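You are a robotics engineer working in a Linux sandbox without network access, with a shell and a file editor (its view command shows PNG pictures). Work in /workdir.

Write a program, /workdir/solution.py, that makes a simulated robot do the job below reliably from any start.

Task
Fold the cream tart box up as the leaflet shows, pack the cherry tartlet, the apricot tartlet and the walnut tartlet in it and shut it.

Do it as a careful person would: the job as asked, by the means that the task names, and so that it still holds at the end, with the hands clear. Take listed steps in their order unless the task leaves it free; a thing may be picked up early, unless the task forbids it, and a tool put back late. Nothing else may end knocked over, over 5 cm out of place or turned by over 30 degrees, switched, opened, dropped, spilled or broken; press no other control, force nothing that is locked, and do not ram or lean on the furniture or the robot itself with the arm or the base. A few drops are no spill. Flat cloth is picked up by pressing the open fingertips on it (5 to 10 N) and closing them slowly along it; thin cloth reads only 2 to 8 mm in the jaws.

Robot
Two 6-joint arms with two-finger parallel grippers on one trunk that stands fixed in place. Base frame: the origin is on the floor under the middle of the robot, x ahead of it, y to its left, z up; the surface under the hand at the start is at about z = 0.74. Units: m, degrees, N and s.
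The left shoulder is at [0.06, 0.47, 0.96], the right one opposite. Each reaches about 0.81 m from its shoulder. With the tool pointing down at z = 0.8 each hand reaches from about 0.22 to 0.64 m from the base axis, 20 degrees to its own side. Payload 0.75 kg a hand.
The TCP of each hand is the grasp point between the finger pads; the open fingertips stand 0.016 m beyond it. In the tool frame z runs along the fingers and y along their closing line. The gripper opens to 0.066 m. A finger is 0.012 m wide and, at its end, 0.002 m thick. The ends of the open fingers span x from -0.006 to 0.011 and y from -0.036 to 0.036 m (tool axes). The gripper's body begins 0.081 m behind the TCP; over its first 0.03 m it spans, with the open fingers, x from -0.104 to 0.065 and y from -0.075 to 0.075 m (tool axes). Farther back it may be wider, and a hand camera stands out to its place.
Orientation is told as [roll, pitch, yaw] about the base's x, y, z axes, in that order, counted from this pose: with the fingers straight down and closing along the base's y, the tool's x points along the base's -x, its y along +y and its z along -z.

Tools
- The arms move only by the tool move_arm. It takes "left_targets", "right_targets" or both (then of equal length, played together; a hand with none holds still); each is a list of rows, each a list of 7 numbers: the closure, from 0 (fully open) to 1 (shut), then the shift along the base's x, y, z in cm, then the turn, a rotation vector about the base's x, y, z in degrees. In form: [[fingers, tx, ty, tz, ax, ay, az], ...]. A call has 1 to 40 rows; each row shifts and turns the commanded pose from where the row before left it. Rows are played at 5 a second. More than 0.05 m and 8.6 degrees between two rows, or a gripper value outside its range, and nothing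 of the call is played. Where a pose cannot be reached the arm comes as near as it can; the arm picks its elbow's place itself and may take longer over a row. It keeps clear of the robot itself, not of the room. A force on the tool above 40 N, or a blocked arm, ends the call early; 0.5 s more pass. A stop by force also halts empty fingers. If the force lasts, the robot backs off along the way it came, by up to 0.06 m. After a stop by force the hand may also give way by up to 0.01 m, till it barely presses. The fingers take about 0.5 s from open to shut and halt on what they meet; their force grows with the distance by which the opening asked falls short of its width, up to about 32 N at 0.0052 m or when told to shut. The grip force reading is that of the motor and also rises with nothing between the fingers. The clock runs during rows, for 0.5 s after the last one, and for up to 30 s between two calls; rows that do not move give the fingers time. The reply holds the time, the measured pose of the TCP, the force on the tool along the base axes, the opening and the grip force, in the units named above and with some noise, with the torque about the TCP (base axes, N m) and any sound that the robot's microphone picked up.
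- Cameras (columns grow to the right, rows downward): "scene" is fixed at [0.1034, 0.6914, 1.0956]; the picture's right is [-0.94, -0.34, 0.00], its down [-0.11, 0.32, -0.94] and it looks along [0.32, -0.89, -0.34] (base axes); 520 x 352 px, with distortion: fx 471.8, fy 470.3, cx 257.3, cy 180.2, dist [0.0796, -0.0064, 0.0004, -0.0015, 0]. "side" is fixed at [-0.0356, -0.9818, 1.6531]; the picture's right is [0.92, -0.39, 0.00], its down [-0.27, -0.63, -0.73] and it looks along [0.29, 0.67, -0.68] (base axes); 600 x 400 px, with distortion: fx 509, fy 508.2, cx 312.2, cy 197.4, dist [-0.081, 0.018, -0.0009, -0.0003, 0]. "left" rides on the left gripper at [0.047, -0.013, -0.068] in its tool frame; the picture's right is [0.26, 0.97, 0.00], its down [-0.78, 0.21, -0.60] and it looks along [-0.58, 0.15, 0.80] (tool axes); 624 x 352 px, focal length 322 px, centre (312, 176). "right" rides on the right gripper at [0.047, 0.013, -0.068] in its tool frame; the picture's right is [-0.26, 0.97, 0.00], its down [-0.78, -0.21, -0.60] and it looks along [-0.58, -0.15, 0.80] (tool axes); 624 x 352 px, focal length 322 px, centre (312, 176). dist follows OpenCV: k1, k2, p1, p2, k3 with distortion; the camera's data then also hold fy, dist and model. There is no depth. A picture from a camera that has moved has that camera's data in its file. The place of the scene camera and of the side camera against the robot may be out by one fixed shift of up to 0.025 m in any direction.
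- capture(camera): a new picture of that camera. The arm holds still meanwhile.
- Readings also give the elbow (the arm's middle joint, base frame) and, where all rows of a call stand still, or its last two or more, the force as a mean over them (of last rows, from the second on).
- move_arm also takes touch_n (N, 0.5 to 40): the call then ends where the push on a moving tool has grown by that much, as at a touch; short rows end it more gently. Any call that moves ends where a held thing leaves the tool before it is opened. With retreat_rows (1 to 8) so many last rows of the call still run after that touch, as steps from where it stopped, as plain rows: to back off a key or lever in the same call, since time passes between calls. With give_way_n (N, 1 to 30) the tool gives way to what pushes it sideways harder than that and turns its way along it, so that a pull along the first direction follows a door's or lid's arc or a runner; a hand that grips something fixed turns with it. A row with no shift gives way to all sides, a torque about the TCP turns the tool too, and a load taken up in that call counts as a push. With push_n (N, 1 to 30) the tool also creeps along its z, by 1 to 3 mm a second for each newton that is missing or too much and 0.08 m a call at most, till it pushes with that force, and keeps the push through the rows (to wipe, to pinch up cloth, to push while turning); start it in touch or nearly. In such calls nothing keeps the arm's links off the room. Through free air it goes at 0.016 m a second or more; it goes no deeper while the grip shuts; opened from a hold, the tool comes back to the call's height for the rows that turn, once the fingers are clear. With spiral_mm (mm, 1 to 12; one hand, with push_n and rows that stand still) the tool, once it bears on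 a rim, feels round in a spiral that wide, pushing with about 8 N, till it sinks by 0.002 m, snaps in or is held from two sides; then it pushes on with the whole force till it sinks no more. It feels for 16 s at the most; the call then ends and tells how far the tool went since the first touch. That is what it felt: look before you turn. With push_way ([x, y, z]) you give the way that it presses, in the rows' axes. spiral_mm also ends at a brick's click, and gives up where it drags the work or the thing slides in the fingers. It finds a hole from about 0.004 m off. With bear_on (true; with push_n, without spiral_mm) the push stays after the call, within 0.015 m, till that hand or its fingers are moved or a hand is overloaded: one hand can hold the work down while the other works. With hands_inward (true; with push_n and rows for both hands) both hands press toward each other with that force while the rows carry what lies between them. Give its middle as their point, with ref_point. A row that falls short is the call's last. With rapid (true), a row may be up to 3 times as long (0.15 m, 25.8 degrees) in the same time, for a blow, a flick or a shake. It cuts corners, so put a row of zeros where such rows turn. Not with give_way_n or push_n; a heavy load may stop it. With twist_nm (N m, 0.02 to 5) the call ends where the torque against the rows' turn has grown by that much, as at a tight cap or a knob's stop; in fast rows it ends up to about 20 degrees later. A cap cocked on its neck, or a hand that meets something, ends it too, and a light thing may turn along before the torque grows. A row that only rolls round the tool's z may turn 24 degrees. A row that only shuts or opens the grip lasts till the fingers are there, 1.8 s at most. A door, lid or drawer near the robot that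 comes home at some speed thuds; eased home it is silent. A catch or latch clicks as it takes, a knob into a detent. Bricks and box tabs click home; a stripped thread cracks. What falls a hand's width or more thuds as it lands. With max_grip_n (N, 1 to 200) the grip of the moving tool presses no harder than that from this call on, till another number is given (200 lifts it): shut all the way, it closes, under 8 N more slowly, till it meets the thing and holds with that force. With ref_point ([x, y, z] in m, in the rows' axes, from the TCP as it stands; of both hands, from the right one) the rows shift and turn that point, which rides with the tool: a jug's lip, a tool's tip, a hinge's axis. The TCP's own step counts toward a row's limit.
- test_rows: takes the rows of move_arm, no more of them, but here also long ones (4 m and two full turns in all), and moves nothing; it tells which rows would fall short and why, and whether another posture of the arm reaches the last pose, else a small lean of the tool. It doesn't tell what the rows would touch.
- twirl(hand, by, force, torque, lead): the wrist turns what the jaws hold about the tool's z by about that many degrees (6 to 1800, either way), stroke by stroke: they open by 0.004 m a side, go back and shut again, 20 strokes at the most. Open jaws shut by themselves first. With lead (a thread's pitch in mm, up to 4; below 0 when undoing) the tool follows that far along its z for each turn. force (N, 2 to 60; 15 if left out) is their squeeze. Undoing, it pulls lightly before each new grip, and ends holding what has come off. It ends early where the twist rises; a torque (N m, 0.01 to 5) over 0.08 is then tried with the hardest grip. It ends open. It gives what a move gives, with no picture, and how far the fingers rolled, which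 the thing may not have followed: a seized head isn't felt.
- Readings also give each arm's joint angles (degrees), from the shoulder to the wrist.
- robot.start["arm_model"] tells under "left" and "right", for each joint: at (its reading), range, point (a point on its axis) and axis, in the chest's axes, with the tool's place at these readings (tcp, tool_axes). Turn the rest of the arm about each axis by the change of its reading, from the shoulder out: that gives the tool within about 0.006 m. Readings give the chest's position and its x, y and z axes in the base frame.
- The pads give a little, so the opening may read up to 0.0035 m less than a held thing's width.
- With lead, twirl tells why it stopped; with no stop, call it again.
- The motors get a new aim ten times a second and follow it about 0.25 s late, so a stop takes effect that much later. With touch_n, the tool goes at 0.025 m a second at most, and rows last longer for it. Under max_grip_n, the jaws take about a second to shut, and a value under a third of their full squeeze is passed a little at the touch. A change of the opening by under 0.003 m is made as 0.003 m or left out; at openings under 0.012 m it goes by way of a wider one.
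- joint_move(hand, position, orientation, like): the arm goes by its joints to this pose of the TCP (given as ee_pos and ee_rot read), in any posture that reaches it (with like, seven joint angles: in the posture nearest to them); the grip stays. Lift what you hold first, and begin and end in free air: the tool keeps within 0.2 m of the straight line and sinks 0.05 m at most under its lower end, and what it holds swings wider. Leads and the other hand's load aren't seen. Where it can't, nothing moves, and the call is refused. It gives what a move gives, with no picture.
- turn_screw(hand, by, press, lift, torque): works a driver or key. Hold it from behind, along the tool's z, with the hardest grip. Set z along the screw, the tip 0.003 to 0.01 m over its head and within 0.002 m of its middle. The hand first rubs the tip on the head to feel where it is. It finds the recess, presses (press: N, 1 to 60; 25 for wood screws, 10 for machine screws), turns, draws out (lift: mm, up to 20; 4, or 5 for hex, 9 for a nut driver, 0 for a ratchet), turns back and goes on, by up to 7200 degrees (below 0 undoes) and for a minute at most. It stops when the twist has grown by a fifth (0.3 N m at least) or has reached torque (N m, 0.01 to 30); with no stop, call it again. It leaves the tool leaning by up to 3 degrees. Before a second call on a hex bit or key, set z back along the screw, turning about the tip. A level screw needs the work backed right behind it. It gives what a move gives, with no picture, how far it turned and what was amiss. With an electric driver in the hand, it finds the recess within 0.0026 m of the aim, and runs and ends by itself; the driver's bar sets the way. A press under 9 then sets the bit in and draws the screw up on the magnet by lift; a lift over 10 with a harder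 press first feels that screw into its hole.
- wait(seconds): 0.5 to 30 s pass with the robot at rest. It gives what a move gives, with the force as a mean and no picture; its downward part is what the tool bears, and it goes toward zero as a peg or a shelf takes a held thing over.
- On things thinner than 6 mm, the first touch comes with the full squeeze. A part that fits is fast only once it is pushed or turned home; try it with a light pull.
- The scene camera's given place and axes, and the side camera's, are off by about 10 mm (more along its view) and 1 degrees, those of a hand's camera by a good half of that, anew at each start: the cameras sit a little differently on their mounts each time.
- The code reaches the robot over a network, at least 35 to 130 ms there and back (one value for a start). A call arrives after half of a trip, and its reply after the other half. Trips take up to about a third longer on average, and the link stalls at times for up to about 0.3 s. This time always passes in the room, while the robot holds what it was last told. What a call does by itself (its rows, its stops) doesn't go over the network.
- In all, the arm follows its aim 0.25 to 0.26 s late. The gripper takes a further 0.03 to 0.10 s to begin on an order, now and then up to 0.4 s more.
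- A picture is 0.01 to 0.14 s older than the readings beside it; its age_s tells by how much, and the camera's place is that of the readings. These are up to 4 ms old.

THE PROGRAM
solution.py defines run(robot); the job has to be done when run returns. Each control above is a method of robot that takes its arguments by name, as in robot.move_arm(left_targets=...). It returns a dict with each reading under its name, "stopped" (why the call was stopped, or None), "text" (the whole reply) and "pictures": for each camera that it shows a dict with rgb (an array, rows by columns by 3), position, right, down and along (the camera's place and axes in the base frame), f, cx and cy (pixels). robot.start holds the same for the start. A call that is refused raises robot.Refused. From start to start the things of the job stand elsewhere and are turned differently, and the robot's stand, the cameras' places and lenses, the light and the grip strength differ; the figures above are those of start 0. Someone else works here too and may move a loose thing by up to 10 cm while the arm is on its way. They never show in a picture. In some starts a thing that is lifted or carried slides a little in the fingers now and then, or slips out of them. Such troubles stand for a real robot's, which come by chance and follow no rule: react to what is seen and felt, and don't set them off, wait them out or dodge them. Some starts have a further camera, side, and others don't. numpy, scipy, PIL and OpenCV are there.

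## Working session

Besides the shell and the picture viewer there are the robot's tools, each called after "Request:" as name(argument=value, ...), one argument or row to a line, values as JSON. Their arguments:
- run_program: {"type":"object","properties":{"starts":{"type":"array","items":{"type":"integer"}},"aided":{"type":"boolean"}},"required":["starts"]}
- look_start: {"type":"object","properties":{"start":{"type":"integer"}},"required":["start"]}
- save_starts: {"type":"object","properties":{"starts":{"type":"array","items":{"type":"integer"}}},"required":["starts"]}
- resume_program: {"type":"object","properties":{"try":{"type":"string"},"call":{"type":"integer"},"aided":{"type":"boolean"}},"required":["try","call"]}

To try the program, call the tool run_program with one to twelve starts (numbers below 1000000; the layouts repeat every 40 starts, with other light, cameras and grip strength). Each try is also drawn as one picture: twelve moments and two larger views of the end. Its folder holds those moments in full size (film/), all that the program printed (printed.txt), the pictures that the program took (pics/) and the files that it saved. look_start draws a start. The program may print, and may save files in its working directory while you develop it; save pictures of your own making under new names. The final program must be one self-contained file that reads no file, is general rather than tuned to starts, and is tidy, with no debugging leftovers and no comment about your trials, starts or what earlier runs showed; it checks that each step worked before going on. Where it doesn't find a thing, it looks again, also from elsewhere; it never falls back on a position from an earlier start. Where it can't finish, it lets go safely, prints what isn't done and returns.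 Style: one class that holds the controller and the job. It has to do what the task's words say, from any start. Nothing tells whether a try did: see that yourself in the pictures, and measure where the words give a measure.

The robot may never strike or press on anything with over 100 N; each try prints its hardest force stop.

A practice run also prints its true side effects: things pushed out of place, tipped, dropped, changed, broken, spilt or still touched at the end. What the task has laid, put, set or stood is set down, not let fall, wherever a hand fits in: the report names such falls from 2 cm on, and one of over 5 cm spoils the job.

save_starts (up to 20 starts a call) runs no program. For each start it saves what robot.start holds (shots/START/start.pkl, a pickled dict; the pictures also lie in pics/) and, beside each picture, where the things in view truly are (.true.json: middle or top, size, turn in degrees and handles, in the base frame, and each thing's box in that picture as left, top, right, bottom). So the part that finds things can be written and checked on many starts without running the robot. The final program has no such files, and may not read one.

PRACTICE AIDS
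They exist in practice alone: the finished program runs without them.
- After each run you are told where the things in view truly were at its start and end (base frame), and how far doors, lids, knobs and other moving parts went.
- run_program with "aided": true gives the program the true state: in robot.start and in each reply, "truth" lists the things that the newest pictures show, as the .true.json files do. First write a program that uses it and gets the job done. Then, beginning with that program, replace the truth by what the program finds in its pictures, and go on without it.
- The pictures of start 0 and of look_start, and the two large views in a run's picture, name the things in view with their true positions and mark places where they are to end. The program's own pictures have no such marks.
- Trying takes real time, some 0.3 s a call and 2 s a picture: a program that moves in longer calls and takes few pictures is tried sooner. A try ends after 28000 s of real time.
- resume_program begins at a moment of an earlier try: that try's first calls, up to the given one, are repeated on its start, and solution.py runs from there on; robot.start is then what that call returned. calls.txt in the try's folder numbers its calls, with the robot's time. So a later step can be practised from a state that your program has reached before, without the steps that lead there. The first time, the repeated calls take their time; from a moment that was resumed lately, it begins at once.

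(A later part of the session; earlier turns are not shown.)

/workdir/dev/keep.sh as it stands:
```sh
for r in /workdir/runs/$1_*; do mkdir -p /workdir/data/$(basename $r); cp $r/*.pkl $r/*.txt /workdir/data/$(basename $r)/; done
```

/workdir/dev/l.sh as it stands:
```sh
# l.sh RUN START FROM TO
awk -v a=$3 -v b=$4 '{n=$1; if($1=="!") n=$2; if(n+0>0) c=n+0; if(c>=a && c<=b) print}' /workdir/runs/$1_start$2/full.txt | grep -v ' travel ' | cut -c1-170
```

```bash
cd /workdir && sed -n 274,324p src/g_job.py; sh dev/l.sh 090 128 181 213 | cut -c1-200; sh dev/l.sh 090 112 170 233 | cut -c1-200
```

```text
        self.survey(LEFT, 'front wall', v=40)

    def lock_wall(self):
        """Squeeze the doubled wall low down, and lift it so that its tabs ride over the base to their slots."""
        for _ in range(3):
            for height in (20, 25, 30):
                if self.gap(LEFT) > DOUBLED:
                    self.go(LEFT, self.at_front((1.5, height), 0, 14, 1, 0, (0, 2)), hold=2)
            self.go(LEFT, self.at_front((1.5, 18), 0, 10, 1, 0))
            width = self.gap(LEFT) / MM + 8
            self.go(LEFT, self.at_front((3, 18), -2, width, 1), self.at_front((3, 8), -2, width + 2, 1), hold=1)
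            self.go(LEFT, self.at_front((1.5, 8), 1, 10, 1, 0), hold=5)
            if 2 * CARD < self.gap(LEFT) < DOUBLED:
                break
        else:
            raise RuntimeError('the inner wall does not come home')
        self.expect_wall(90, 81, 98, 2.5)
        ahead = self.box_axes()[:, 1]
        self.state[:2] += ahead[:2] * ((self.true_pose(LEFT)[0] - self.on_front_wall().tip) @ ahead)
        self.go(LEFT, self.at_front((-3.4, 8), 0, 30), self.at_front((-3.4, 70), 0, 30), free=True)
        self.touched()

    def press_tabs(self):
        """Press on the doubled wall till its tabs click into their slots; if they do not, squeeze it again."""
        def on_top(along=0):
            axes = self.box_axes()
            return pose(self.box_point(along, 86, 54), hand_axes(axes @ np.r_[0, polar(1, 84)], -axes[:, 1]), OPEN)

        self.bring_box(self.front_station(3), 0.03)
        self.park(RIGHT)
        for along in (0, 40, -40):
            goal = self.aim(LEFT, lambda: on_top(along), 0.06 * Z + 0.03 * Y)
            self.come_down(LEFT, goal, 0.008)
            for press in (8, 18, 28):
                self.go(LEFT, shifted(goal, 0, 3, -press * Z), hold=1)
            self.lift_off(LEFT)
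            if self.is_locked():
                return
        self.hold_down(RIGHT, 0, -32, 30, 20)
        self.take_front_wall()
        self.lock_wall()
        self.lift_off(RIGHT, 0.1)

    def is_locked(self):
        return self.heard.count('click') > 1

    # ------------------------------------------------------------------ the job: the lid

    def on_front_wall(self):
        return self.at_front((-3.4, 24), 0, gap=40)

181 LOOK r  124/131 [-4.3 -3.1 -0.5] 
S6 @181 t448 [315 -118 1] err[-4 -3 0] FW=10 WT=56
183 LOOK r  54/54 [-5.3 -3.5 -0.4] 
184 hold_down r [1 -32 84] e [1 0 0] F [0 0 2] g 0.0 | [5 4 0]   
185 come_down r [0 -32 14] e [0 0 0] F [-3 -3 3] g 0.0 | [5 4 0]   
186 hold_down r [0 -33 3] e [0 -1 -1] F [-3 -2 19] g 0.0 | [5 3 0]   
188 LOOK l  126/155 [-5.2 -3.6 -0.5] 
189 roll_fron l [2 139 41] e [2 0 1] F [-2 3 2] g 65.9 | [5 4 1]   
190 roll_fron l [1 130 24] e [1 0 -1] F [-3 4 2] g 65.9 | [5 4 1]   
191 roll_fron l [2 110 26] e [2 1 0] F [-3 5 2] g 65.9 | [5 4 1]  FW=13 
192 roll_fron l [0 79 69] e [0 1 -1] F [-3 8 1] g 65.9 | [5 4 1]  FW=82 ffe=89 nfe=89 
  ! 193 stopped in row 15 (left hand): the held thing left the tool; the commanded pose is now the  
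  ! 195 stopped in row 8 (left hand): the held thing left the tool; the commanded pose is now the   
  ! 196 stopped in row 2 (left hand): the held thing left the tool; the commanded pose is now the   
197 roll_fron l [2 79 16] e [2 0 -1] F [-2 5 3] g 33.5 | [6 4 1]  FW=88 WT=97 IW=45 fs=90 ns=90 
  ! 199 stopped in row 4 (left hand): the held thing left the tool; the commanded pose is now the   
201 roll_fron l [0 82 17] e [0 -4 1] F [-2 4 5] g 19.9 | [5 2 1]  IW=64 
202 lock_wall l [1 82 23] e [1 -4 1] F [-2 5 1] g 19.5 | [5 3 1] 1 WT=95 
203 lock_wall l [1 84 27] e [1 -2 0] F [4 -9 -6] g 17.9 | [5 4 1] 3 WT=88 IW=76 BW=3 
204 lock_wall l [1 85 30] e [1 -1 -2] F [3 -5 -5] g 16.0 | [5 4 1] 4 WT=82 IW=85 
205 lock_wall l [1 86 21] e [1 -2 1] F [0 -2 4] g 16.0 | [5 5 1] 1 BW=1 
206 lock_wall l [2 81 12] e [2 -1 2] F [-3 8 4] g 24.6 | [6 2 1]  WT=86 IW=73 
207 lock_wall l [1 86 12] e [1 -2 3] F [-3 5 4] g 8.2 | [5 1 1]  FW=90 WT=71 IW=109 fs=88 ns=88 
208 lock_wall l [0 91 70] e [0 3 -1] F [1 0 -2] g 30.0 | [5 2 1]   
209 lift_off r [-2 -30 104] e [-2 0 0] F [-2 -1 -3] g 0.0 | [5 2 1]   
212 LOOK l  206/221 [-5.6 -3.5 -0.4] FW-2~1 WT+11~2 IW-11~2 ffe-3~3 nfe-3~3
S7 @212 t514 [315 -121 1] err[-6 -3 0] FW=90 WT=70(+11) IW=109(-11) fs=88 ffe=90 ns=88 nfe=90
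  ! 170 stopped in row 1 (left hand): the held thing left the tool; the commanded pose is now the   
171 roll_fron l [3 77 19] e [3 -1 1] F [-1 3 5] g 34.3 | [-2 -1 0]  FW=88 WT=96 IW=45 fs=90 ns=90 nfe=90 
  ! 173 stopped in row 4 (left hand): the held thing left the tool; the commanded pose is now the   
175 roll_fron l [1 82 21] e [1 -5 4] F [-3 5 5] g 19.6 | [-3 1 0]  IW=64 
176 lock_wall l [0 83 23] e [0 -3 1] F [-3 6 1] g 19.6 | [-4 1 0] 1  
177 lock_wall l [0 84 27] e [0 -2 0] F [1 -4 -5] g 18.4 | [-3 2 0] 2 WT=89 IW=73 BW=2 
178 lock_wall l [0 85 31] e [0 -2 -1] F [3 -5 -6] g 16.7 | [-4 2 0] 3 WT=84 IW=82 
179 lock_wall l [0 87 22] e [0 -1 2] F [-1 -2 5] g 16.7 | [-4 4 0]  BW=0 
180 lock_wall l [-1 81 11] e [-1 -1 2] F [-3 8 6] g 25.2 | [-4 1 0]  WT=87 IW=73 
181 lock_wall l [0 87 12] e [0 -1 2] F [-3 7 5] g 8.3 | [-4 0 0]  FW=90 WT=71 IW=109 
182 lock_wall l [1 90 70] e [1 2 -1] F [0 0 -3] g 30.3 | [-4 1 0]  WT=70 
183 lift_off r [-1 -32 102] e [-1 -1 -2] F [-1 0 -3] g 0.0 | [-6 0 0]  fs=88 ns=88 
186 LOOK l  198/234 [4.5 -0.2 0.2] WT+11~2 IW-10~2 ffe-3~3 nfe-3~3
S7 @186 t471 [304 -117 0] err[5 0 0] FW=90 WT=70(+11) IW=108(-10) fs=88 ffe=90 ns=88 nfe=90
188 LOOK l  142/168 [3.8 -0.3 0.3] WT+11~2 IW-10~2 ffe-3~3 nfe-3~3
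189 come_down l [-1 87 59] e [-1 1 -3] F [-1 1 2] g 66.0 | [-4 0 0]   
190 settle l [0 87 60] e [0 1 -2] F [4 -7 -2] g 66.0 | [-4 0 0]   
191 press_tab l [-1 88 55] e [-1 2 1] F [-1 2 16] g 65.6 | [-4 0 0]  ffe=90 
192 press_tab l [0 87 55] e [0 1 1] F [-3 6 22] g 65.6 | [-4 0 0]   
193 press_tab l [0 87 55] e [0 1 1] F [3 -4 36] g 65.6 | [-4 0 0]   
194 lift_off l [-1 85 105] e [-1 -1 1] F [0 0 -3] g 66.0 | [-3 -1 0]   
196 LOOK l  132/144 [3.9 -0.7 0.3] WT+11~2 IW-10~2 ffe-3~3 nfe-3~3
197 come_down l [38 86 61] e [-2 0 -1] F [0 -1 2] g 66.0 | [-4 1 0]   
198 settle l [39 87 61] e [-1 1 -1] F [-5 9 1] g 66.0 | [-4 1 0]   
199 press_tab l [40 87 55] e [0 1 1] F [-2 2 14] g 65.6 | [-4 1 0]   
200 press_tab l [40 87 55] e [0 1 1] F [-2 2 23] g 65.6 | [-4 1 0]   
201 press_tab l [40 87 54] e [0 1 0] F [-5 8 30] g 65.6 | [-4 1 0]  IW=107 
202 lift_off l [41 87 106] e [1 1 2] F [0 0 -3] g 66.0 | [-4 0 0]   
204 LOOK l  145/183 [4 -0.3 0.2] WT+11~2 IW-10~2 ffe-3~3 nfe-3~3
205 come_down l [-40 86 61] e [0 0 -1] F [1 -1 2] g 66.0 | [-4 0 0]   
206 press_tab l [-40 87 56] e [0 1 2] F [-1 0 16] g 65.5 | [-4 0 0]   
207 press_tab l [-41 87 56] e [-1 1 2] F [-1 5 22] g 65.5 | [-4 0 0]   
208 press_tab l [-40 87 56] e [0 1 2] F [-2 3 31] g 65.5 | [-4 0 0]   
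209 lift_off l [-39 84 104] e [1 -2 0] F [1 -1 -3] g 66.0 | [-4 0 0]   
211 LOOK r  34/38 [3.2 1 0.6] WT+11~2 IW-9~2 ffe-3~3 nfe-3~3
212 hold_down r [2 -32 85] e [2 0 1] F [-4 -3 2] g 0.0 | [-3 -1 -1]   
213 come_down r [4 -33 14] e [4 -1 0] F [-4 -2 3] g 0.0 | [-3 -1 -1]   
214 settle r [1 -34 13] e [1 -2 -1] F [4 2 -4] g 0.0 | [-3 -1 -1]   
215 settle r [2 -32 15] e [2 0 1] F [1 -1 -2] g 0.0 | [-3 -1 -1]   
216 hold_down r [2 -34 2] e [2 -2 -2] F [-3 -4 25] g 0.0 | [-3 -1 -1]   
218 LOOK l  26/26 [4 -0.2 0.4] WT+11~2 IW-9~2 ffe-3~3 nfe-3~3
219 take_fron l [-2 88 25] e [-2 0 -1] F [1 -1 3] g 39.9 | [-4 0 0]   
220 grip_card l [-2 89 24] e [-2 1 -2] F [-3 9 2] g 8.3 | [-4 0 0]  IW=109 
221 lock_wall l [-2 89 24] e [-2 1 4] F [-1 0 11] g 8.3 | [-4 0 0]   
222 lock_wall l [-1 85 10] e [-1 -1 0] F [-3 6 1] g 19.4 | [-4 0 0]   
223 lock_wall l [1 89 9] e [1 0 -1] F [-4 10 0] g 8.3 | [-3 0 -1]  WT=74 IW=106 
224 lock_wall l [-1 88 70] e [-1 0 -2] F [-1 -1 -2] g 30.3 | [-3 0 -1]  IW=104 
225 lift_off r [1 -31 104] e [2 1 0] F [-1 -1 -3] g 0.0 | [-5 0 0]   
228 LOOK l  151/174 [4.5 -0.4 0.1] WT+6~2 IW-6~2 ffe-3~3 nfe-3~3
229 come_down l [-1 87 62] e [-1 1 0] F [0 -2 2] g 66.0 | [-4 0 0]   
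  ! 230  click, click 
230 press_tab l [-1 88 53] e [-1 2 -1] F [-3 5 12] g 65.6 | [-4 0 0]  WT=81 IW=98 
231 press_tab l [-1 88 54] e [-1 2 0] F [1 -5 11] g 65.6 | [-4 0 0]   
232 press_tab l [-2 87 53] e [-2 1 -1] F [-6 7 27] g 65.5 | [-4 0 0]  WT=84 IW=95 
233 lift_off l [1 86 105] e [1 0 1] F [0 0 -3] g 66.0 | [-3 -1 0]   
S8 @233 t554 [305 -120 0] err[3 1 0] WT=84 IW=95
```

```bash
cd /workdir && cat src/f_moves.py
```

```text
    # ------------------------------------------------------------------ moves

    def go(self, hand, *way, **options):
        self.move({hand: way}, **options)

    def here(self, hand):
        return self.arms[hand].aim or pose(*self.true_pose(hand))

    def pause(self, seconds):
        self.call('wait', seconds=seconds)

    def within_reach(self, hand, goal):
        """The pose, drawn toward the shoulder if the arm is too short for it."""
        wrist = goal.tip - HAND * goal.axes[:, 2] - self.arms[hand].points[1]
        excess = np.linalg.norm(wrist[:2]) - np.sqrt((REACH + 0.01) ** 2 - wrist[2] ** 2)
        return shifted(goal, -max(excess, 0) * unit(wrist * (1, 1, 0)), goal.rows)

    def travel(self, hand, goal, height=0.12):
        """Go to a pose in free air by way of a safe height."""
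        start, level = self.here(hand), TABLE + height
        way = [pose([*start.tip[:2], level], start.axes)] if start.tip[2] < level else []
        over = pose([*goal.tip[:2], max(level, goal.tip[2])], goal.axes, goal.gap)
        way += self.unwound(hand, way[-1] if way else start, over) + [shifted(goal)] * 2
        self.go(hand, *[self.within_reach(hand, step) for step in way], free=True)

    def unwound(self, hand, start, goal):
        """Poses on a straight line that roll the wrist the way round that its range allows."""
        shoulder, ends = self.arms[hand].points[1], []
        for end in (start, goal):
            wrist = end.tip - HAND * end.axes[:, 2]
            heading = np.arctan2(wrist[1] - shoulder[1], wrist[0] - shoulder[0])
            tilt = Rotation.align_vectors([end.axes[:, 2]], [-Z])[0]
            level = tilt.inv().as_matrix() @ end.axes
            roll = (np.arctan2(-level[1, 0], -level[0, 0]) - heading + np.pi) % (2 * np.pi) - np.pi
            ends.append(np.r_[end.tip, tilt.as_rotvec(), heading + roll])
        return [pose(now[:3], from_vector(now[3:6]) @ tool_axes([0, 0, np.degrees(now[6])]), goal.gap)
                for now in np.linspace(*ends, 5)[1:]]

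    def park(self, hand):
        side = 1 if hand == LEFT else -1
        goal = pose([0.3, 0.3 * side, 1.03], tool_axes([0, 0, -35 * side]), OPEN)
        if np.linalg.norm(self.here(hand).tip - goal.tip) > 0.02 or self.gap(hand) < 0.06:
            self.travel(hand, goal, self.headroom())

    def headroom(self):
        """A height over the table at which the hands pass over the box."""
        return max(self.box_points()[:, 2].max() - TABLE, 0.04) + 0.05

    def look_at(self, hand, target, facing, height, aside=0.1, reach=0.13):
        """Look at a point from so far above it and back from it, as near to that as the arm reaches."""
        shoulder = self.arms[hand].points[1]
        wrist = target + (height + HAND) * Z - aside * facing - shoulder
        wrist[:2] = unit(wrist[:2]) * np.clip(np.linalg.norm(wrist[:2]), 0.2, np.sqrt(0.55 ** 2 - wrist[2] ** 2))
        axes = hand_axes(shoulder + wrist - target, facing) @ turn(Y, 15)
        self.travel(hand, pose(shoulder + wrist + HAND * axes[:, 2], axes, OPEN), self.headroom())
        return self.look(hand, reach)

    def survey(self, hand, *names, v=0):
        """Find the box and the angles of these creases, from more places than one if need be."""
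        ahead = -Y if hand == LEFT else Y
        places = ((ahead, 0.28, 0.12), (X, 0.3, 0.1), (unit(ahead + X), 0.25, 0.2), (unit(ahead - X), 0.33, 0.05))
        found = False
        for reach in (0.13, 0.25):
            for facing, height, aside in places:
                found |= self.look_at(hand, self.box_point(0, v), facing, max(height, self.headroom()), aside, reach)
                if found and all(self.spread(name) < SURE for name in names):
                    return
            if found:
                return
            self.loosen()
        raise RuntimeError('the box is not to be seen')

    def aim(self, hand, target, shift, height=None):
        """Go near the pose that `target` gives, look at the box from there, and return the pose as it then is."""
        planned = target()
        self.travel(hand, shifted(planned, shift, gap=OPEN), height or self.headroom())
        if not self.look(hand) or np.linalg.norm(target().tip - planned.tip) > 0.025:
            raise RuntimeError('the box is not as it was')
        return target()

    def come_down(self, hand, goal, last=0.010):
        """Sink to just above a pose and trim the hand's place there."""
        self.go(hand, shifted(goal, (last + 0.02) * Z), shifted(goal, last * Z, 3), hold=1, free=True)
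        self.settle(hand, 0.002)

    def grip_card(self, hand, goal, force=25):
        """Shut the jaws on the faces of a panel."""
        self.go(hand, shifted(goal, rows=3, gap=0.0005), hold=3, max_grip_n=force)
        self.check_card(hand)

    def check_card(self, hand):
        if not 0.0008 < self.gap(hand) < 0.011:
            raise RuntimeError('the %s hand holds no card' % hand)

    def let_go(self, hand, gap=0.03, rise=0.04):
        here = self.here(hand)
        self.go(hand, shifted(here, rows=4, gap=gap), shifted(here, -rise * here.axes[:, 2], 2, gap=gap), free=True)
        self.touched()

    def lift_off(self, hand, rise=0.05):
        here = self.here(hand)
        self.go(hand, shifted(here, rows=2), shifted(here, 0.008 * Z, 2), shifted(here, rise * Z, 2), free=True)
        self.touched()

    def pressing(self, hand, u, v, lean):
        """The shut fingers on the flat card, leaning toward the hand's own side."""
        axes, side = self.box_axes(), 1 if hand == LEFT else -1
        return pose(self.box_point(u, v, 3 + 2 * np.sin(np.radians(lean))),
                    hand_axes(axes @ np.r_[0, polar(1, 90 - side * lean)], axes[:, 0]), 0.0)

    def hold_down(self, hand, u, v, lean, press=15, height=None):
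        goal = self.aim(hand, lambda: self.pressing(hand, u, v, lean), 0.085 * Z, height)
        self.go(hand, shifted(goal, 0.08 * Z, 3), max_grip_n=200)
        self.come_down(hand, goal)
        self.go(hand, shifted(goal, rows=2), shifted(goal, rows=2, force=-press * Z))

    def withdraw(self):
        """Open both hands and draw them back along their fingers, clear of the box."""
        for hand in HANDS:
            self.arms[hand].aim = None
            here = self.here(hand)
            if here.tip[2] < TABLE + self.headroom():
                gap = min(self.gap(hand) + 0.016, OPEN)
                away = self.within_reach(hand, shifted(here, 0.01 * Z - 0.05 * here.axes[:, 2], 4))
                with suppress(RuntimeError):
                    self.go(hand, shifted(here, rows=4, gap=gap), away, max_grip_n=200)
        for hand in HANDS:
            with suppress(RuntimeError):
                self.park(hand)
        self.touched()

    # ------------------------------------------------------------------ placing the box

    def strain(self, hand, tcps, wrists):
        """How far poses are from being easy for an arm: in reach, off the trunk, and off the joints' limits."""
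        ways = wrists - self.arms[hand].points[1]
        lengths = np.linalg.norm(ways, axis=1, keepdims=True)
        rises, crooks = np.arcsin(ways[:, 2:] / lengths), np.arccos(np.minimum(lengths / STRETCHED, 1))
        forearms = unit(ways * (1, 1, 0)) * np.cos(rises - crooks) + Z * np.sin(rises - crooks)
        bends = np.degrees(np.arccos(np.sum(forearms * unit(tcps - wrists), 1)))
        return np.maximum([lengths[:, 0] - REACH, np.interp(tcps[:, 2], *KEEP_OUT) - tcps[:, 0],
                           (np.abs(bends - 66) - 54) * MM, (16 - np.degrees(rises + crooks)[:, 0]) * 3 * MM], 0).sum(0)

    def station(self, wanted, work, swing=12):
        """The place (x, y, yaw) nearest to the wanted one where the box is clear of other things,
        and where the hands reach and have room for these (hand, pose) pairs."""
        def placed(points):
            in_box = (np.array(points) - self.box_point()) @ self.box_axes()
            return np.einsum('kij,nj->kni', rotations, in_box) + middles[:, None]

        changes = lattice(either_way(0.1, 0.01), either_way(0.16, 0.01), np.radians(either_way(swing, 4)))
        places = np.array([*wanted[:2], np.radians(wanted[2])]) + changes
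        rotations, middles = from_vector(places[:, 2:] * Z), np.c_[places[:, :2], np.full(len(places), TABLE)]
        solid = list(self.box_points()[::7])
        box = placed(solid)
        fault = 3 * np.max((TRUNK - box[..., 0]) * (np.abs(box[..., 2] - TABLE - 0.045) < 0.03), 1, initial=0)
        fault += np.maximum(self.table_edge + 0.065 - places[:, 0], 0)
        for hand, goal in work:
            solid += [goal.tip + goal.axes @ (x, sign * y, -up) for sign in (-1, 1) for y, up in (
                (goal.gap / 2 + 0.003, 0), (goal.gap / 2 + 0.02, 0.035), (0.075, 0.097)) for x in (-0.3 * up, 0.2 * up)]
            tcps, wrists = placed([goal.tip - goal.axes @ TIP, goal.tip - HAND * goal.axes[:, 2]]).transpose(1, 0, 2)
            fault += 3 * self.strain(hand, tcps, wrists)
            if goal.tip[2] < TABLE + 0.01:
                fault += np.maximum(self.table_edge + 0.02 + goal.gap / 2 - tcps[:, 0], 0)
        cells = (placed([point for point in solid if point[2] < TABLE + 0.028])[..., :2] - GRID[0, 0]) / CELL
        fault += np.maximum(0.012 - np.fmin.reduce(sample(self.clearance, cells[..., ::-1]), 1), 0)
        best = np.argmin(25 * fault + np.linalg.norm(changes * (1, 1, 0.25), axis=1))
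        self.cramped = fault[best] > 0.004
        return places[best]

    def is_at(self, place, within=0.015):
        return np.linalg.norm((place - self.state[BOX]) * (1, 1, 0.12)) < within

    def carry_box(self, hand, place):
        """Slide the box, which the hand holds by a wall, to a new place."""
        here, (tip, _) = self.here(hand), self.true_pose(hand)
        swing, middle = from_vector((place[2] - self.state[2]) * Z), self.box_point()
        goal = pose(np.r_[place[:2], TABLE] + swing @ (here.tip - middle), swing @ here.axes, rows=3)
        self.go(hand, goal, step=0.012)
        self.state[BOX] = *(self.true_pose(hand)[0] + swing @ (middle - tip))[:2], place[2]
        self.touched()
        self.check_card(hand)

    def drag_blank(self, place):
        """Slide the flat blank over the table under the pressing fingertips."""
        def on_base():
            return pose(self.box_point(0, -60, 3), self.box_axes() @ tool_axes([0, 0, 90]), OPEN)

        start = self.aim(RIGHT, on_base, 0.1 * Z)
        self.come_down(RIGHT, start)
        self.state[BOX] = place
        end = on_base()
        force = 4 * unit(end.tip - start.tip) - 17 * Z
        self.go(RIGHT, shifted(start, 0, 2, -17 * Z), shifted(start, 0, 1, force), shifted(end, 0, 5, force),
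                step=0.015)
        self.arms[RIGHT].aim.tip[:2] = self.true_pose(RIGHT)[0][:2]
        self.lift_off(RIGHT)

    def on_far_side(self):
        return self.astride(self.crease('far side', 30), polar(24, 100), -10, gap=60)

    def take_far_side(self):
        goal = self.aim(RIGHT, self.on_far_side, 0.055 * Z)
        self.go(RIGHT, shifted(goal, 0.04 * Z), goal, hold=1, free=True)
        self.grip_card(RIGHT, goal)

    def bring_box(self, place, within=0.015):
        """Have the right hand bring the open box to a place, unless it is there."""
        for _ in range(4):
            if self.is_at(place, within):
                return
            self.park(LEFT)
            hold = self.on_far_side()
            if self.angle('far side') < 60 or np.any(self.within_reach(RIGHT, hold).tip != hold.tip):
                self.drag_blank(place)
            else:
                self.take_far_side()
                self.carry_box(RIGHT, place)
                self.let_go(RIGHT)
            self.survey(RIGHT, v=-30)
```

```bash
cd /workdir && cat dev/l.sh dev/s.sh; ls runs/090_start128 | head -30; cat dev/b3.py | head -150
```

```text
# l.sh RUN START FROM TO
awk -v a=$3 -v b=$4 '{n=$1; if($1=="!") n=$2; if(n+0>0) c=n+0; if(c>=a && c<=b) print}' /workdir/runs/$1_start$2/full.txt | grep -v ' travel ' | cut -c1-170
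# s.sh RUN: troubles of each start of a run
sh /workdir/dev/keep.sh $1
for r in /workdir/runs/$1_*; do echo "== $(basename $r) $(grep -o '^S[0-9]* @[0-9]*' $r/out.txt | sed 's/S[0-9]* @//' | tr '\n' ' ')"; grep -v '^S[0-9]* @' $r/out.txt | grep -v 'click, click\|held thing left' | sed 's/stopped in row//; s/the held thing left the tool.*/LEFT/; s/While trying to/>/; s/^\(END.\{12\}\).*\(LID=[0-9]*\).*/\1 \2/' | cut -c1-${2:-130}; done
calls.txt
film
film.png
full.txt
looks.pkl
out.txt
pics
printed.txt
solution.py
state101.pkl
state125.pkl
state150.pkl
state169.pkl
state17.pkl
state181.pkl
state212.pkl
state306.pkl
state330.pkl
state340.pkl
state350.pkl
state362.pkl
state380.pkl
state401.pkl
state421.pkl
state448.pkl
state62.pkl
import sys,base64,glob,zlib
# b3.py 'python statements using c' [RUN:CALL]
s=''.join(open(f).read() for f in sorted(glob.glob('/workdir/src/[a-g]*.py')))+open('/workdir/dev/h3.py').read()
st='None'
if len(sys.argv)>2:
    r,n=sys.argv[2].split(':'); r=r.replace('/','_start') if '/' in r else r+'_*'; f=(glob.glob(f'/workdir/runs/{r}/state{n}.pkl')+glob.glob(f'/workdir/data/{r}/state{n}.pkl'))[0]
    st="__import__('zlib').decompress(__import__('base64').b64decode(%r))"%base64.b64encode(zlib.compress(open(f,'rb').read())).decode()
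body=open(sys.argv[1]).read() if sys.argv[1].endswith('.py') else '@guard\ndef run(c):\n    global TRIES\n    '+sys.argv[1]+'\n'
open('/workdir/solution.py','w').write(s+f'STATE={st}\n'+body)
compile(open('/workdir/solution.py').read(),'s','exec')
```

```bash
cd /workdir && for d in runs/0[6-9][0-9]_start*; do a=$(grep -h '^S7 @' $d/printed.txt 2>/dev/null | head -1 | sed 's/S7 @\([0-9]*\).*/\1/'); b=$(grep -h '^S8 @' $d/printed.txt 2>/dev/null| head -1 | sed 's/S8 @\([0-9]*\).*/\1/'); if [ -n "$a" ] && [ -n "$b" ]; then echo -n "${d#runs/}:$((b-a)) "; fi; done | sed 's/_start/\//g'
```

```text
(no output)
```

```bash
cd /workdir && ls runs | sed 's/_start.*//' | uniq -c | tr '\n' ' '; echo; for d in runs/0[6-9][0-9]_start* data/0[6-9]*; do a=$(grep -h '^S7 @' $d/out.txt 2>/dev/null | head -1 | sed 's/S7 @\([0-9]*\).*/\1/'); b=$(grep -h '^S8 @' $d/out.txt 2>/dev/null| head -1 | sed 's/S8 @\([0-9]*\).*/\1/'); w=$(grep -h '^S7 @' $d/out.txt 2>/dev/null | head -1 | grep -o 'WT=[0-9]*'); if [ -n "$a" ] && [ -n "$b" ]; then echo -n "${d#*/}:$((b-a)):${w#WT=} "; fi; done | sed 's/_start/\//g'; echo; cat dev/h3.py
```

```text
      1 003       3 004       1 005       1 006       1 007       1 008       1 009       1 010       1 011       1 012       1 013       3 014       1 015       1 016       1 017       1 018       1 019       1 020       1 021       1 022       1 023       1 024       1 025       1 026       1 027       1 028       1 029       1 030       1 031       1 032       1 033       1 034       1 035       1 036       1 037       1 038       1 039       1 040       1 041       1 042       1 043       1 044       1 045       1 046       1 047       1 048       1 049       1 050       1 051       1 052       1 053       1 054       1 055       1 056       1 057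       1 058       1 059       1 060       1 061       1 062       1 063       1 064       1 065       1 066       1 067       1 068       1 069       2 070       4 071      10 072       3 073       4 074       1 075       6 076       1 077       1 078       6 079       8 080      10 081       2 082       4 083       1 084       1 085       1 086       5 087       5 088       1 089      10 090 
071/8:23:83 073/3:8:78 074/11:8:77 074/14:8:76 074/4:8:76 079/15:0:81 079/20:8:75 079/24:0:82 079/30:0:81 079/31:7:77 080/42:46:70 080/45:7:76 080/46:7:77 080/47:7:76 080/49:7:76 080/53:7:76 080/56:8:77 081/40:10:76 081/41:7:77 081/52:8:79 081/57:8:78 081/58:7:76 081/59:7:77 081/61:8:77 081/62:7:77 081/63:7:77 081/90:8:77 083/25:47:70 083/26:8:76 083/32:7:77 083/34:7:76 087/29:10:76 087/38:8:76 088/33:16:76 088/35:7:76 088/36:11:76 088/37:18:77 088/39:16:77 090/105:7:76 090/106:7:77 090/109:8:76 090/112:47:70 090/114:10:77 090/115:7:77 090/118:7:77 090/119:0:80 090/128:94:70 090/143:8:76 071/8:23:83 073/3:8:78 074/11:8:77 074/14:8:76 074/4:8:76 079/15:0:81 079/20:8:75 079/24:0:82 079/30:0:81 079/31:7:77 080/42:46:70 080/45:7:76 080/46:7:77 080/47:7:76 080/49:7:76 080/53:7:76 080/56:8:77 081/40:10:76 081/41:7:77 081/52:8:79 081/57:8:78 081/58:7:76 081/59:7:77 081/61:8:77 081/62:7:77 081/63:7:77 081/90:8:77 083/25:47:70 083/26:8:76 083/32:7:77 083/34:7:76 087/29:10:76 087/38:8:76 088/33:16:76 088/35:7:76 088/36:11:76 088/37:18:77 088/39:16:77 090/105:7:76 090/106:7:77 090/109:8:76 090/112:47:70 090/114:10:77 090/115:7:77 090/118:7:77 090/119:0:80 090/128:94:70 090/143:8:76 

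import pickle,traceback,copy
OUT=open('out.txt','w'); FULL=open('full.txt','w')
def fmt(x): return '['+' '.join('%g'%(round(v,3)+0) for v in x.ravel())+']' if isinstance(x,np.ndarray) else str(x)
def note(*a): FULL.write(' '.join(fmt(x) for x in a)+'\n'); FULL.flush()
def print(*a): note(*a); OUT.write(' '.join(fmt(x) for x in a)+'\n'); OUT.flush()
NAMES={n:n.replace('far','left').replace('near','right').replace('wing','lid wing').replace('flap','lid flap') for n in PANELS if n!='base'}
SHORT={n:''.join(w[0] for w in n.split()) for n in NAMES}; SHORT.update({'front wall':'FW','wall top':'WT','inner wall':'IW','back wall':'BW','lid':'LID','flap':'FL'})
class Dev(Packer):
    def __init__(s,robot,state=None):
        s.n=0; s.T={}; s.shown={}; s.stage=0
        if state: s.worked=set(); s.__dict__.update(pickle.loads(state)); s.robot=robot
        else: Packer.__init__(s,robot)
        s.looks=[]; s.take(robot.start)
    def take(s,L):
        for t in L.get('truth',[]): s.T[t['name'].replace('cream tart box ','') if t['name']!='lid' else 'otherlid']=dict(t,n=s.n)
    def call(s,name,**kw):
        L=Packer.call(s,name,**kw); s.n+=1; s.take(L)
        if name=='capture': s.pic={k:dict(v,rgb=np.array(v['rgb'])) for k,v in L['pictures'].items()}
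        if L.get('stopped') or L.get('heard') or 'out of reach' in L['text']: print('  !',s.n,(L.get('stopped') or '')[:90],L.get('heard') or '',[l[:200] for l in L['text'].split('\n') if 'out of reach' in l] or '')
        return L
    def mark(s):
        d={k:v for k,v in s.__dict__.items() if k not in('robot','looks','view','pic')}; d['last']={k:v for k,v in s.last.items() if k not in('pictures','truth')}
        pickle.dump(d,open(f'state{s.n}.pkl','wb'))
    def truth(s):
        T=s.T; x=np.zeros(17)
        if 'cream tart box' not in T: return s.state[:17].copy()
        b=T['cream tart box']; y0=b['yaw']%360-180
        if 'front wall' in T and 'back wall' in T:
            d=np.array(T['front wall']['pivot'])-T['back wall']['pivot']; y=np.degrees(np.arctan2(-d[0],d[1]))
            if abs(y-y0)<0.8: y0=(y+y0)/2
        x[:3]=*b['centre'][:2],np.radians(y0)
        for n,t in NAMES.items():
            if t in T: x[PANELS[n].index]=np.radians(T[t]['now'])
        return x
    def brief(s):
        t=s.truth(); e=s.state[:17]-t
        return fmt((t[:3]*[1e3,1e3,57.3]).round())+' err'+fmt((e[:3]*[1e3,1e3,57.3]).round())+' '+' '.join('%s=%.0f'%(SHORT[n],57.3*t[PANELS[n].index])+('(%+.0f)'%(57.3*e[PANELS[n].index]) if abs(e[PANELS[n].index])>0.05 else '') for n in NAMES if abs(e[PANELS[n].index])>0.05 or abs(t[PANELS[n].index]-getattr(s,'t0',0*t)[PANELS[n].index])>0.04)
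    def move(s,ways,**kw):
        try: Packer.move(s,ways,**kw)
        finally:
            st=[f.name for f in traceback.extract_stack() if f.name not in('go','move')]
            for h in ways: s.rep(h,st[-1])
    def rep(s,h,tag=''):
        L=s.last; o,B=s.box_point(),s.box_axes(); p,R=s.true_pose(h); w=s.arms[h].aim or pose(p,R); t=s.truth()
        A={SHORT[n]:57.3*t[PANELS[n].index] for n in NAMES}; ch={k:v for k,v in A.items() if abs(v-s.shown.get(k,0))>1.5}; s.shown.update(ch)
        note(s.n,tag[:9],h[0],(1000*B.T@(p-o)).round(0),'e',(1000*B.T@(p-w.tip)).round(0),'F',(B.T@L[h+'_contact_force']).round(0),'g',round(1000*s.gap(h),1),'|',np.r_[1e3*(B.T[:2,:2]@(t[:2]-o[:2])),57.3*(t[2]-s.state[2])].round(0),s.T.get('cream tart box',{}).get('tilt') or '',' '.join('%s=%.0f'%kv for kv in ch.items()),'OF%.0f'%OF if (OF:=np.linalg.norm(L[(LEFT if h==RIGHT else RIGHT)+'_contact_force']))>30 else '')
    def look(s,h,reach=0.0):
        pre=dict(state=s.state.copy(),doubt=s.doubt.copy()); ok=Packer.look(s,h,reach); f=s.view.fit; t=s.truth(); e=f.state[:17]-t
        s.looks.append(dict(pre,n=s.n,h=h,reach=reach,ok=ok,post=f.state.copy(),truth=t,stage=s.stage,T={k:v for k,v in s.T.items() if 'tartlet' in k or 'tray' in k},last={**{k:v for k,v in s.last.items() if k!='truth'},'pictures':s.pic}))
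        (note if ok else print)(s.n,'LOOK',h[0],'' if ok else 'BAD','%d/%d'%(f.found.sum(),f.sought.sum()),(e[:3]*[1e3,1e3,57.3]).round(1),' '.join('%s%+.0f~%.0f'%(SHORT[n],57.3*e[PANELS[n].index],s.spread(n)) for n in NAMES if abs(e[PANELS[n].index])>0.035))
        return ok
    def save(s):
        pickle.dump(dict(looks=s.looks,arms=s.arms,mounts=s.mounts,clearance=s.clearance,tint=s.card_tint,state=s.state),open('looks.pkl','wb')); s.mark()
    def job(s,upto=99):
        if s.clearance is None: s.get_bearings()
        for k,st in enumerate(s.steps()):
            if k<s.stage: continue
            s.stage=k; s.mark(); print('S%d'%k,'@%d'%s.n,'t%.0f'%s.last['clock'],s.brief()); s.t0=s.truth()
            if k>=upto: return
            s.persist(*st)
        s.withdraw(); print('END @%d'%s.n,'t%.0f'%s.last['clock'],s.brief())
def guard(f):
    def run(robot):
        c=Dev(robot,STATE)
        try: f(c)
        except RuntimeError as e: print('GAVE UP',c.n,e,c.brief())
        except Exception: print(traceback.format_exc()[-700:])
        c.save()
    return run
```

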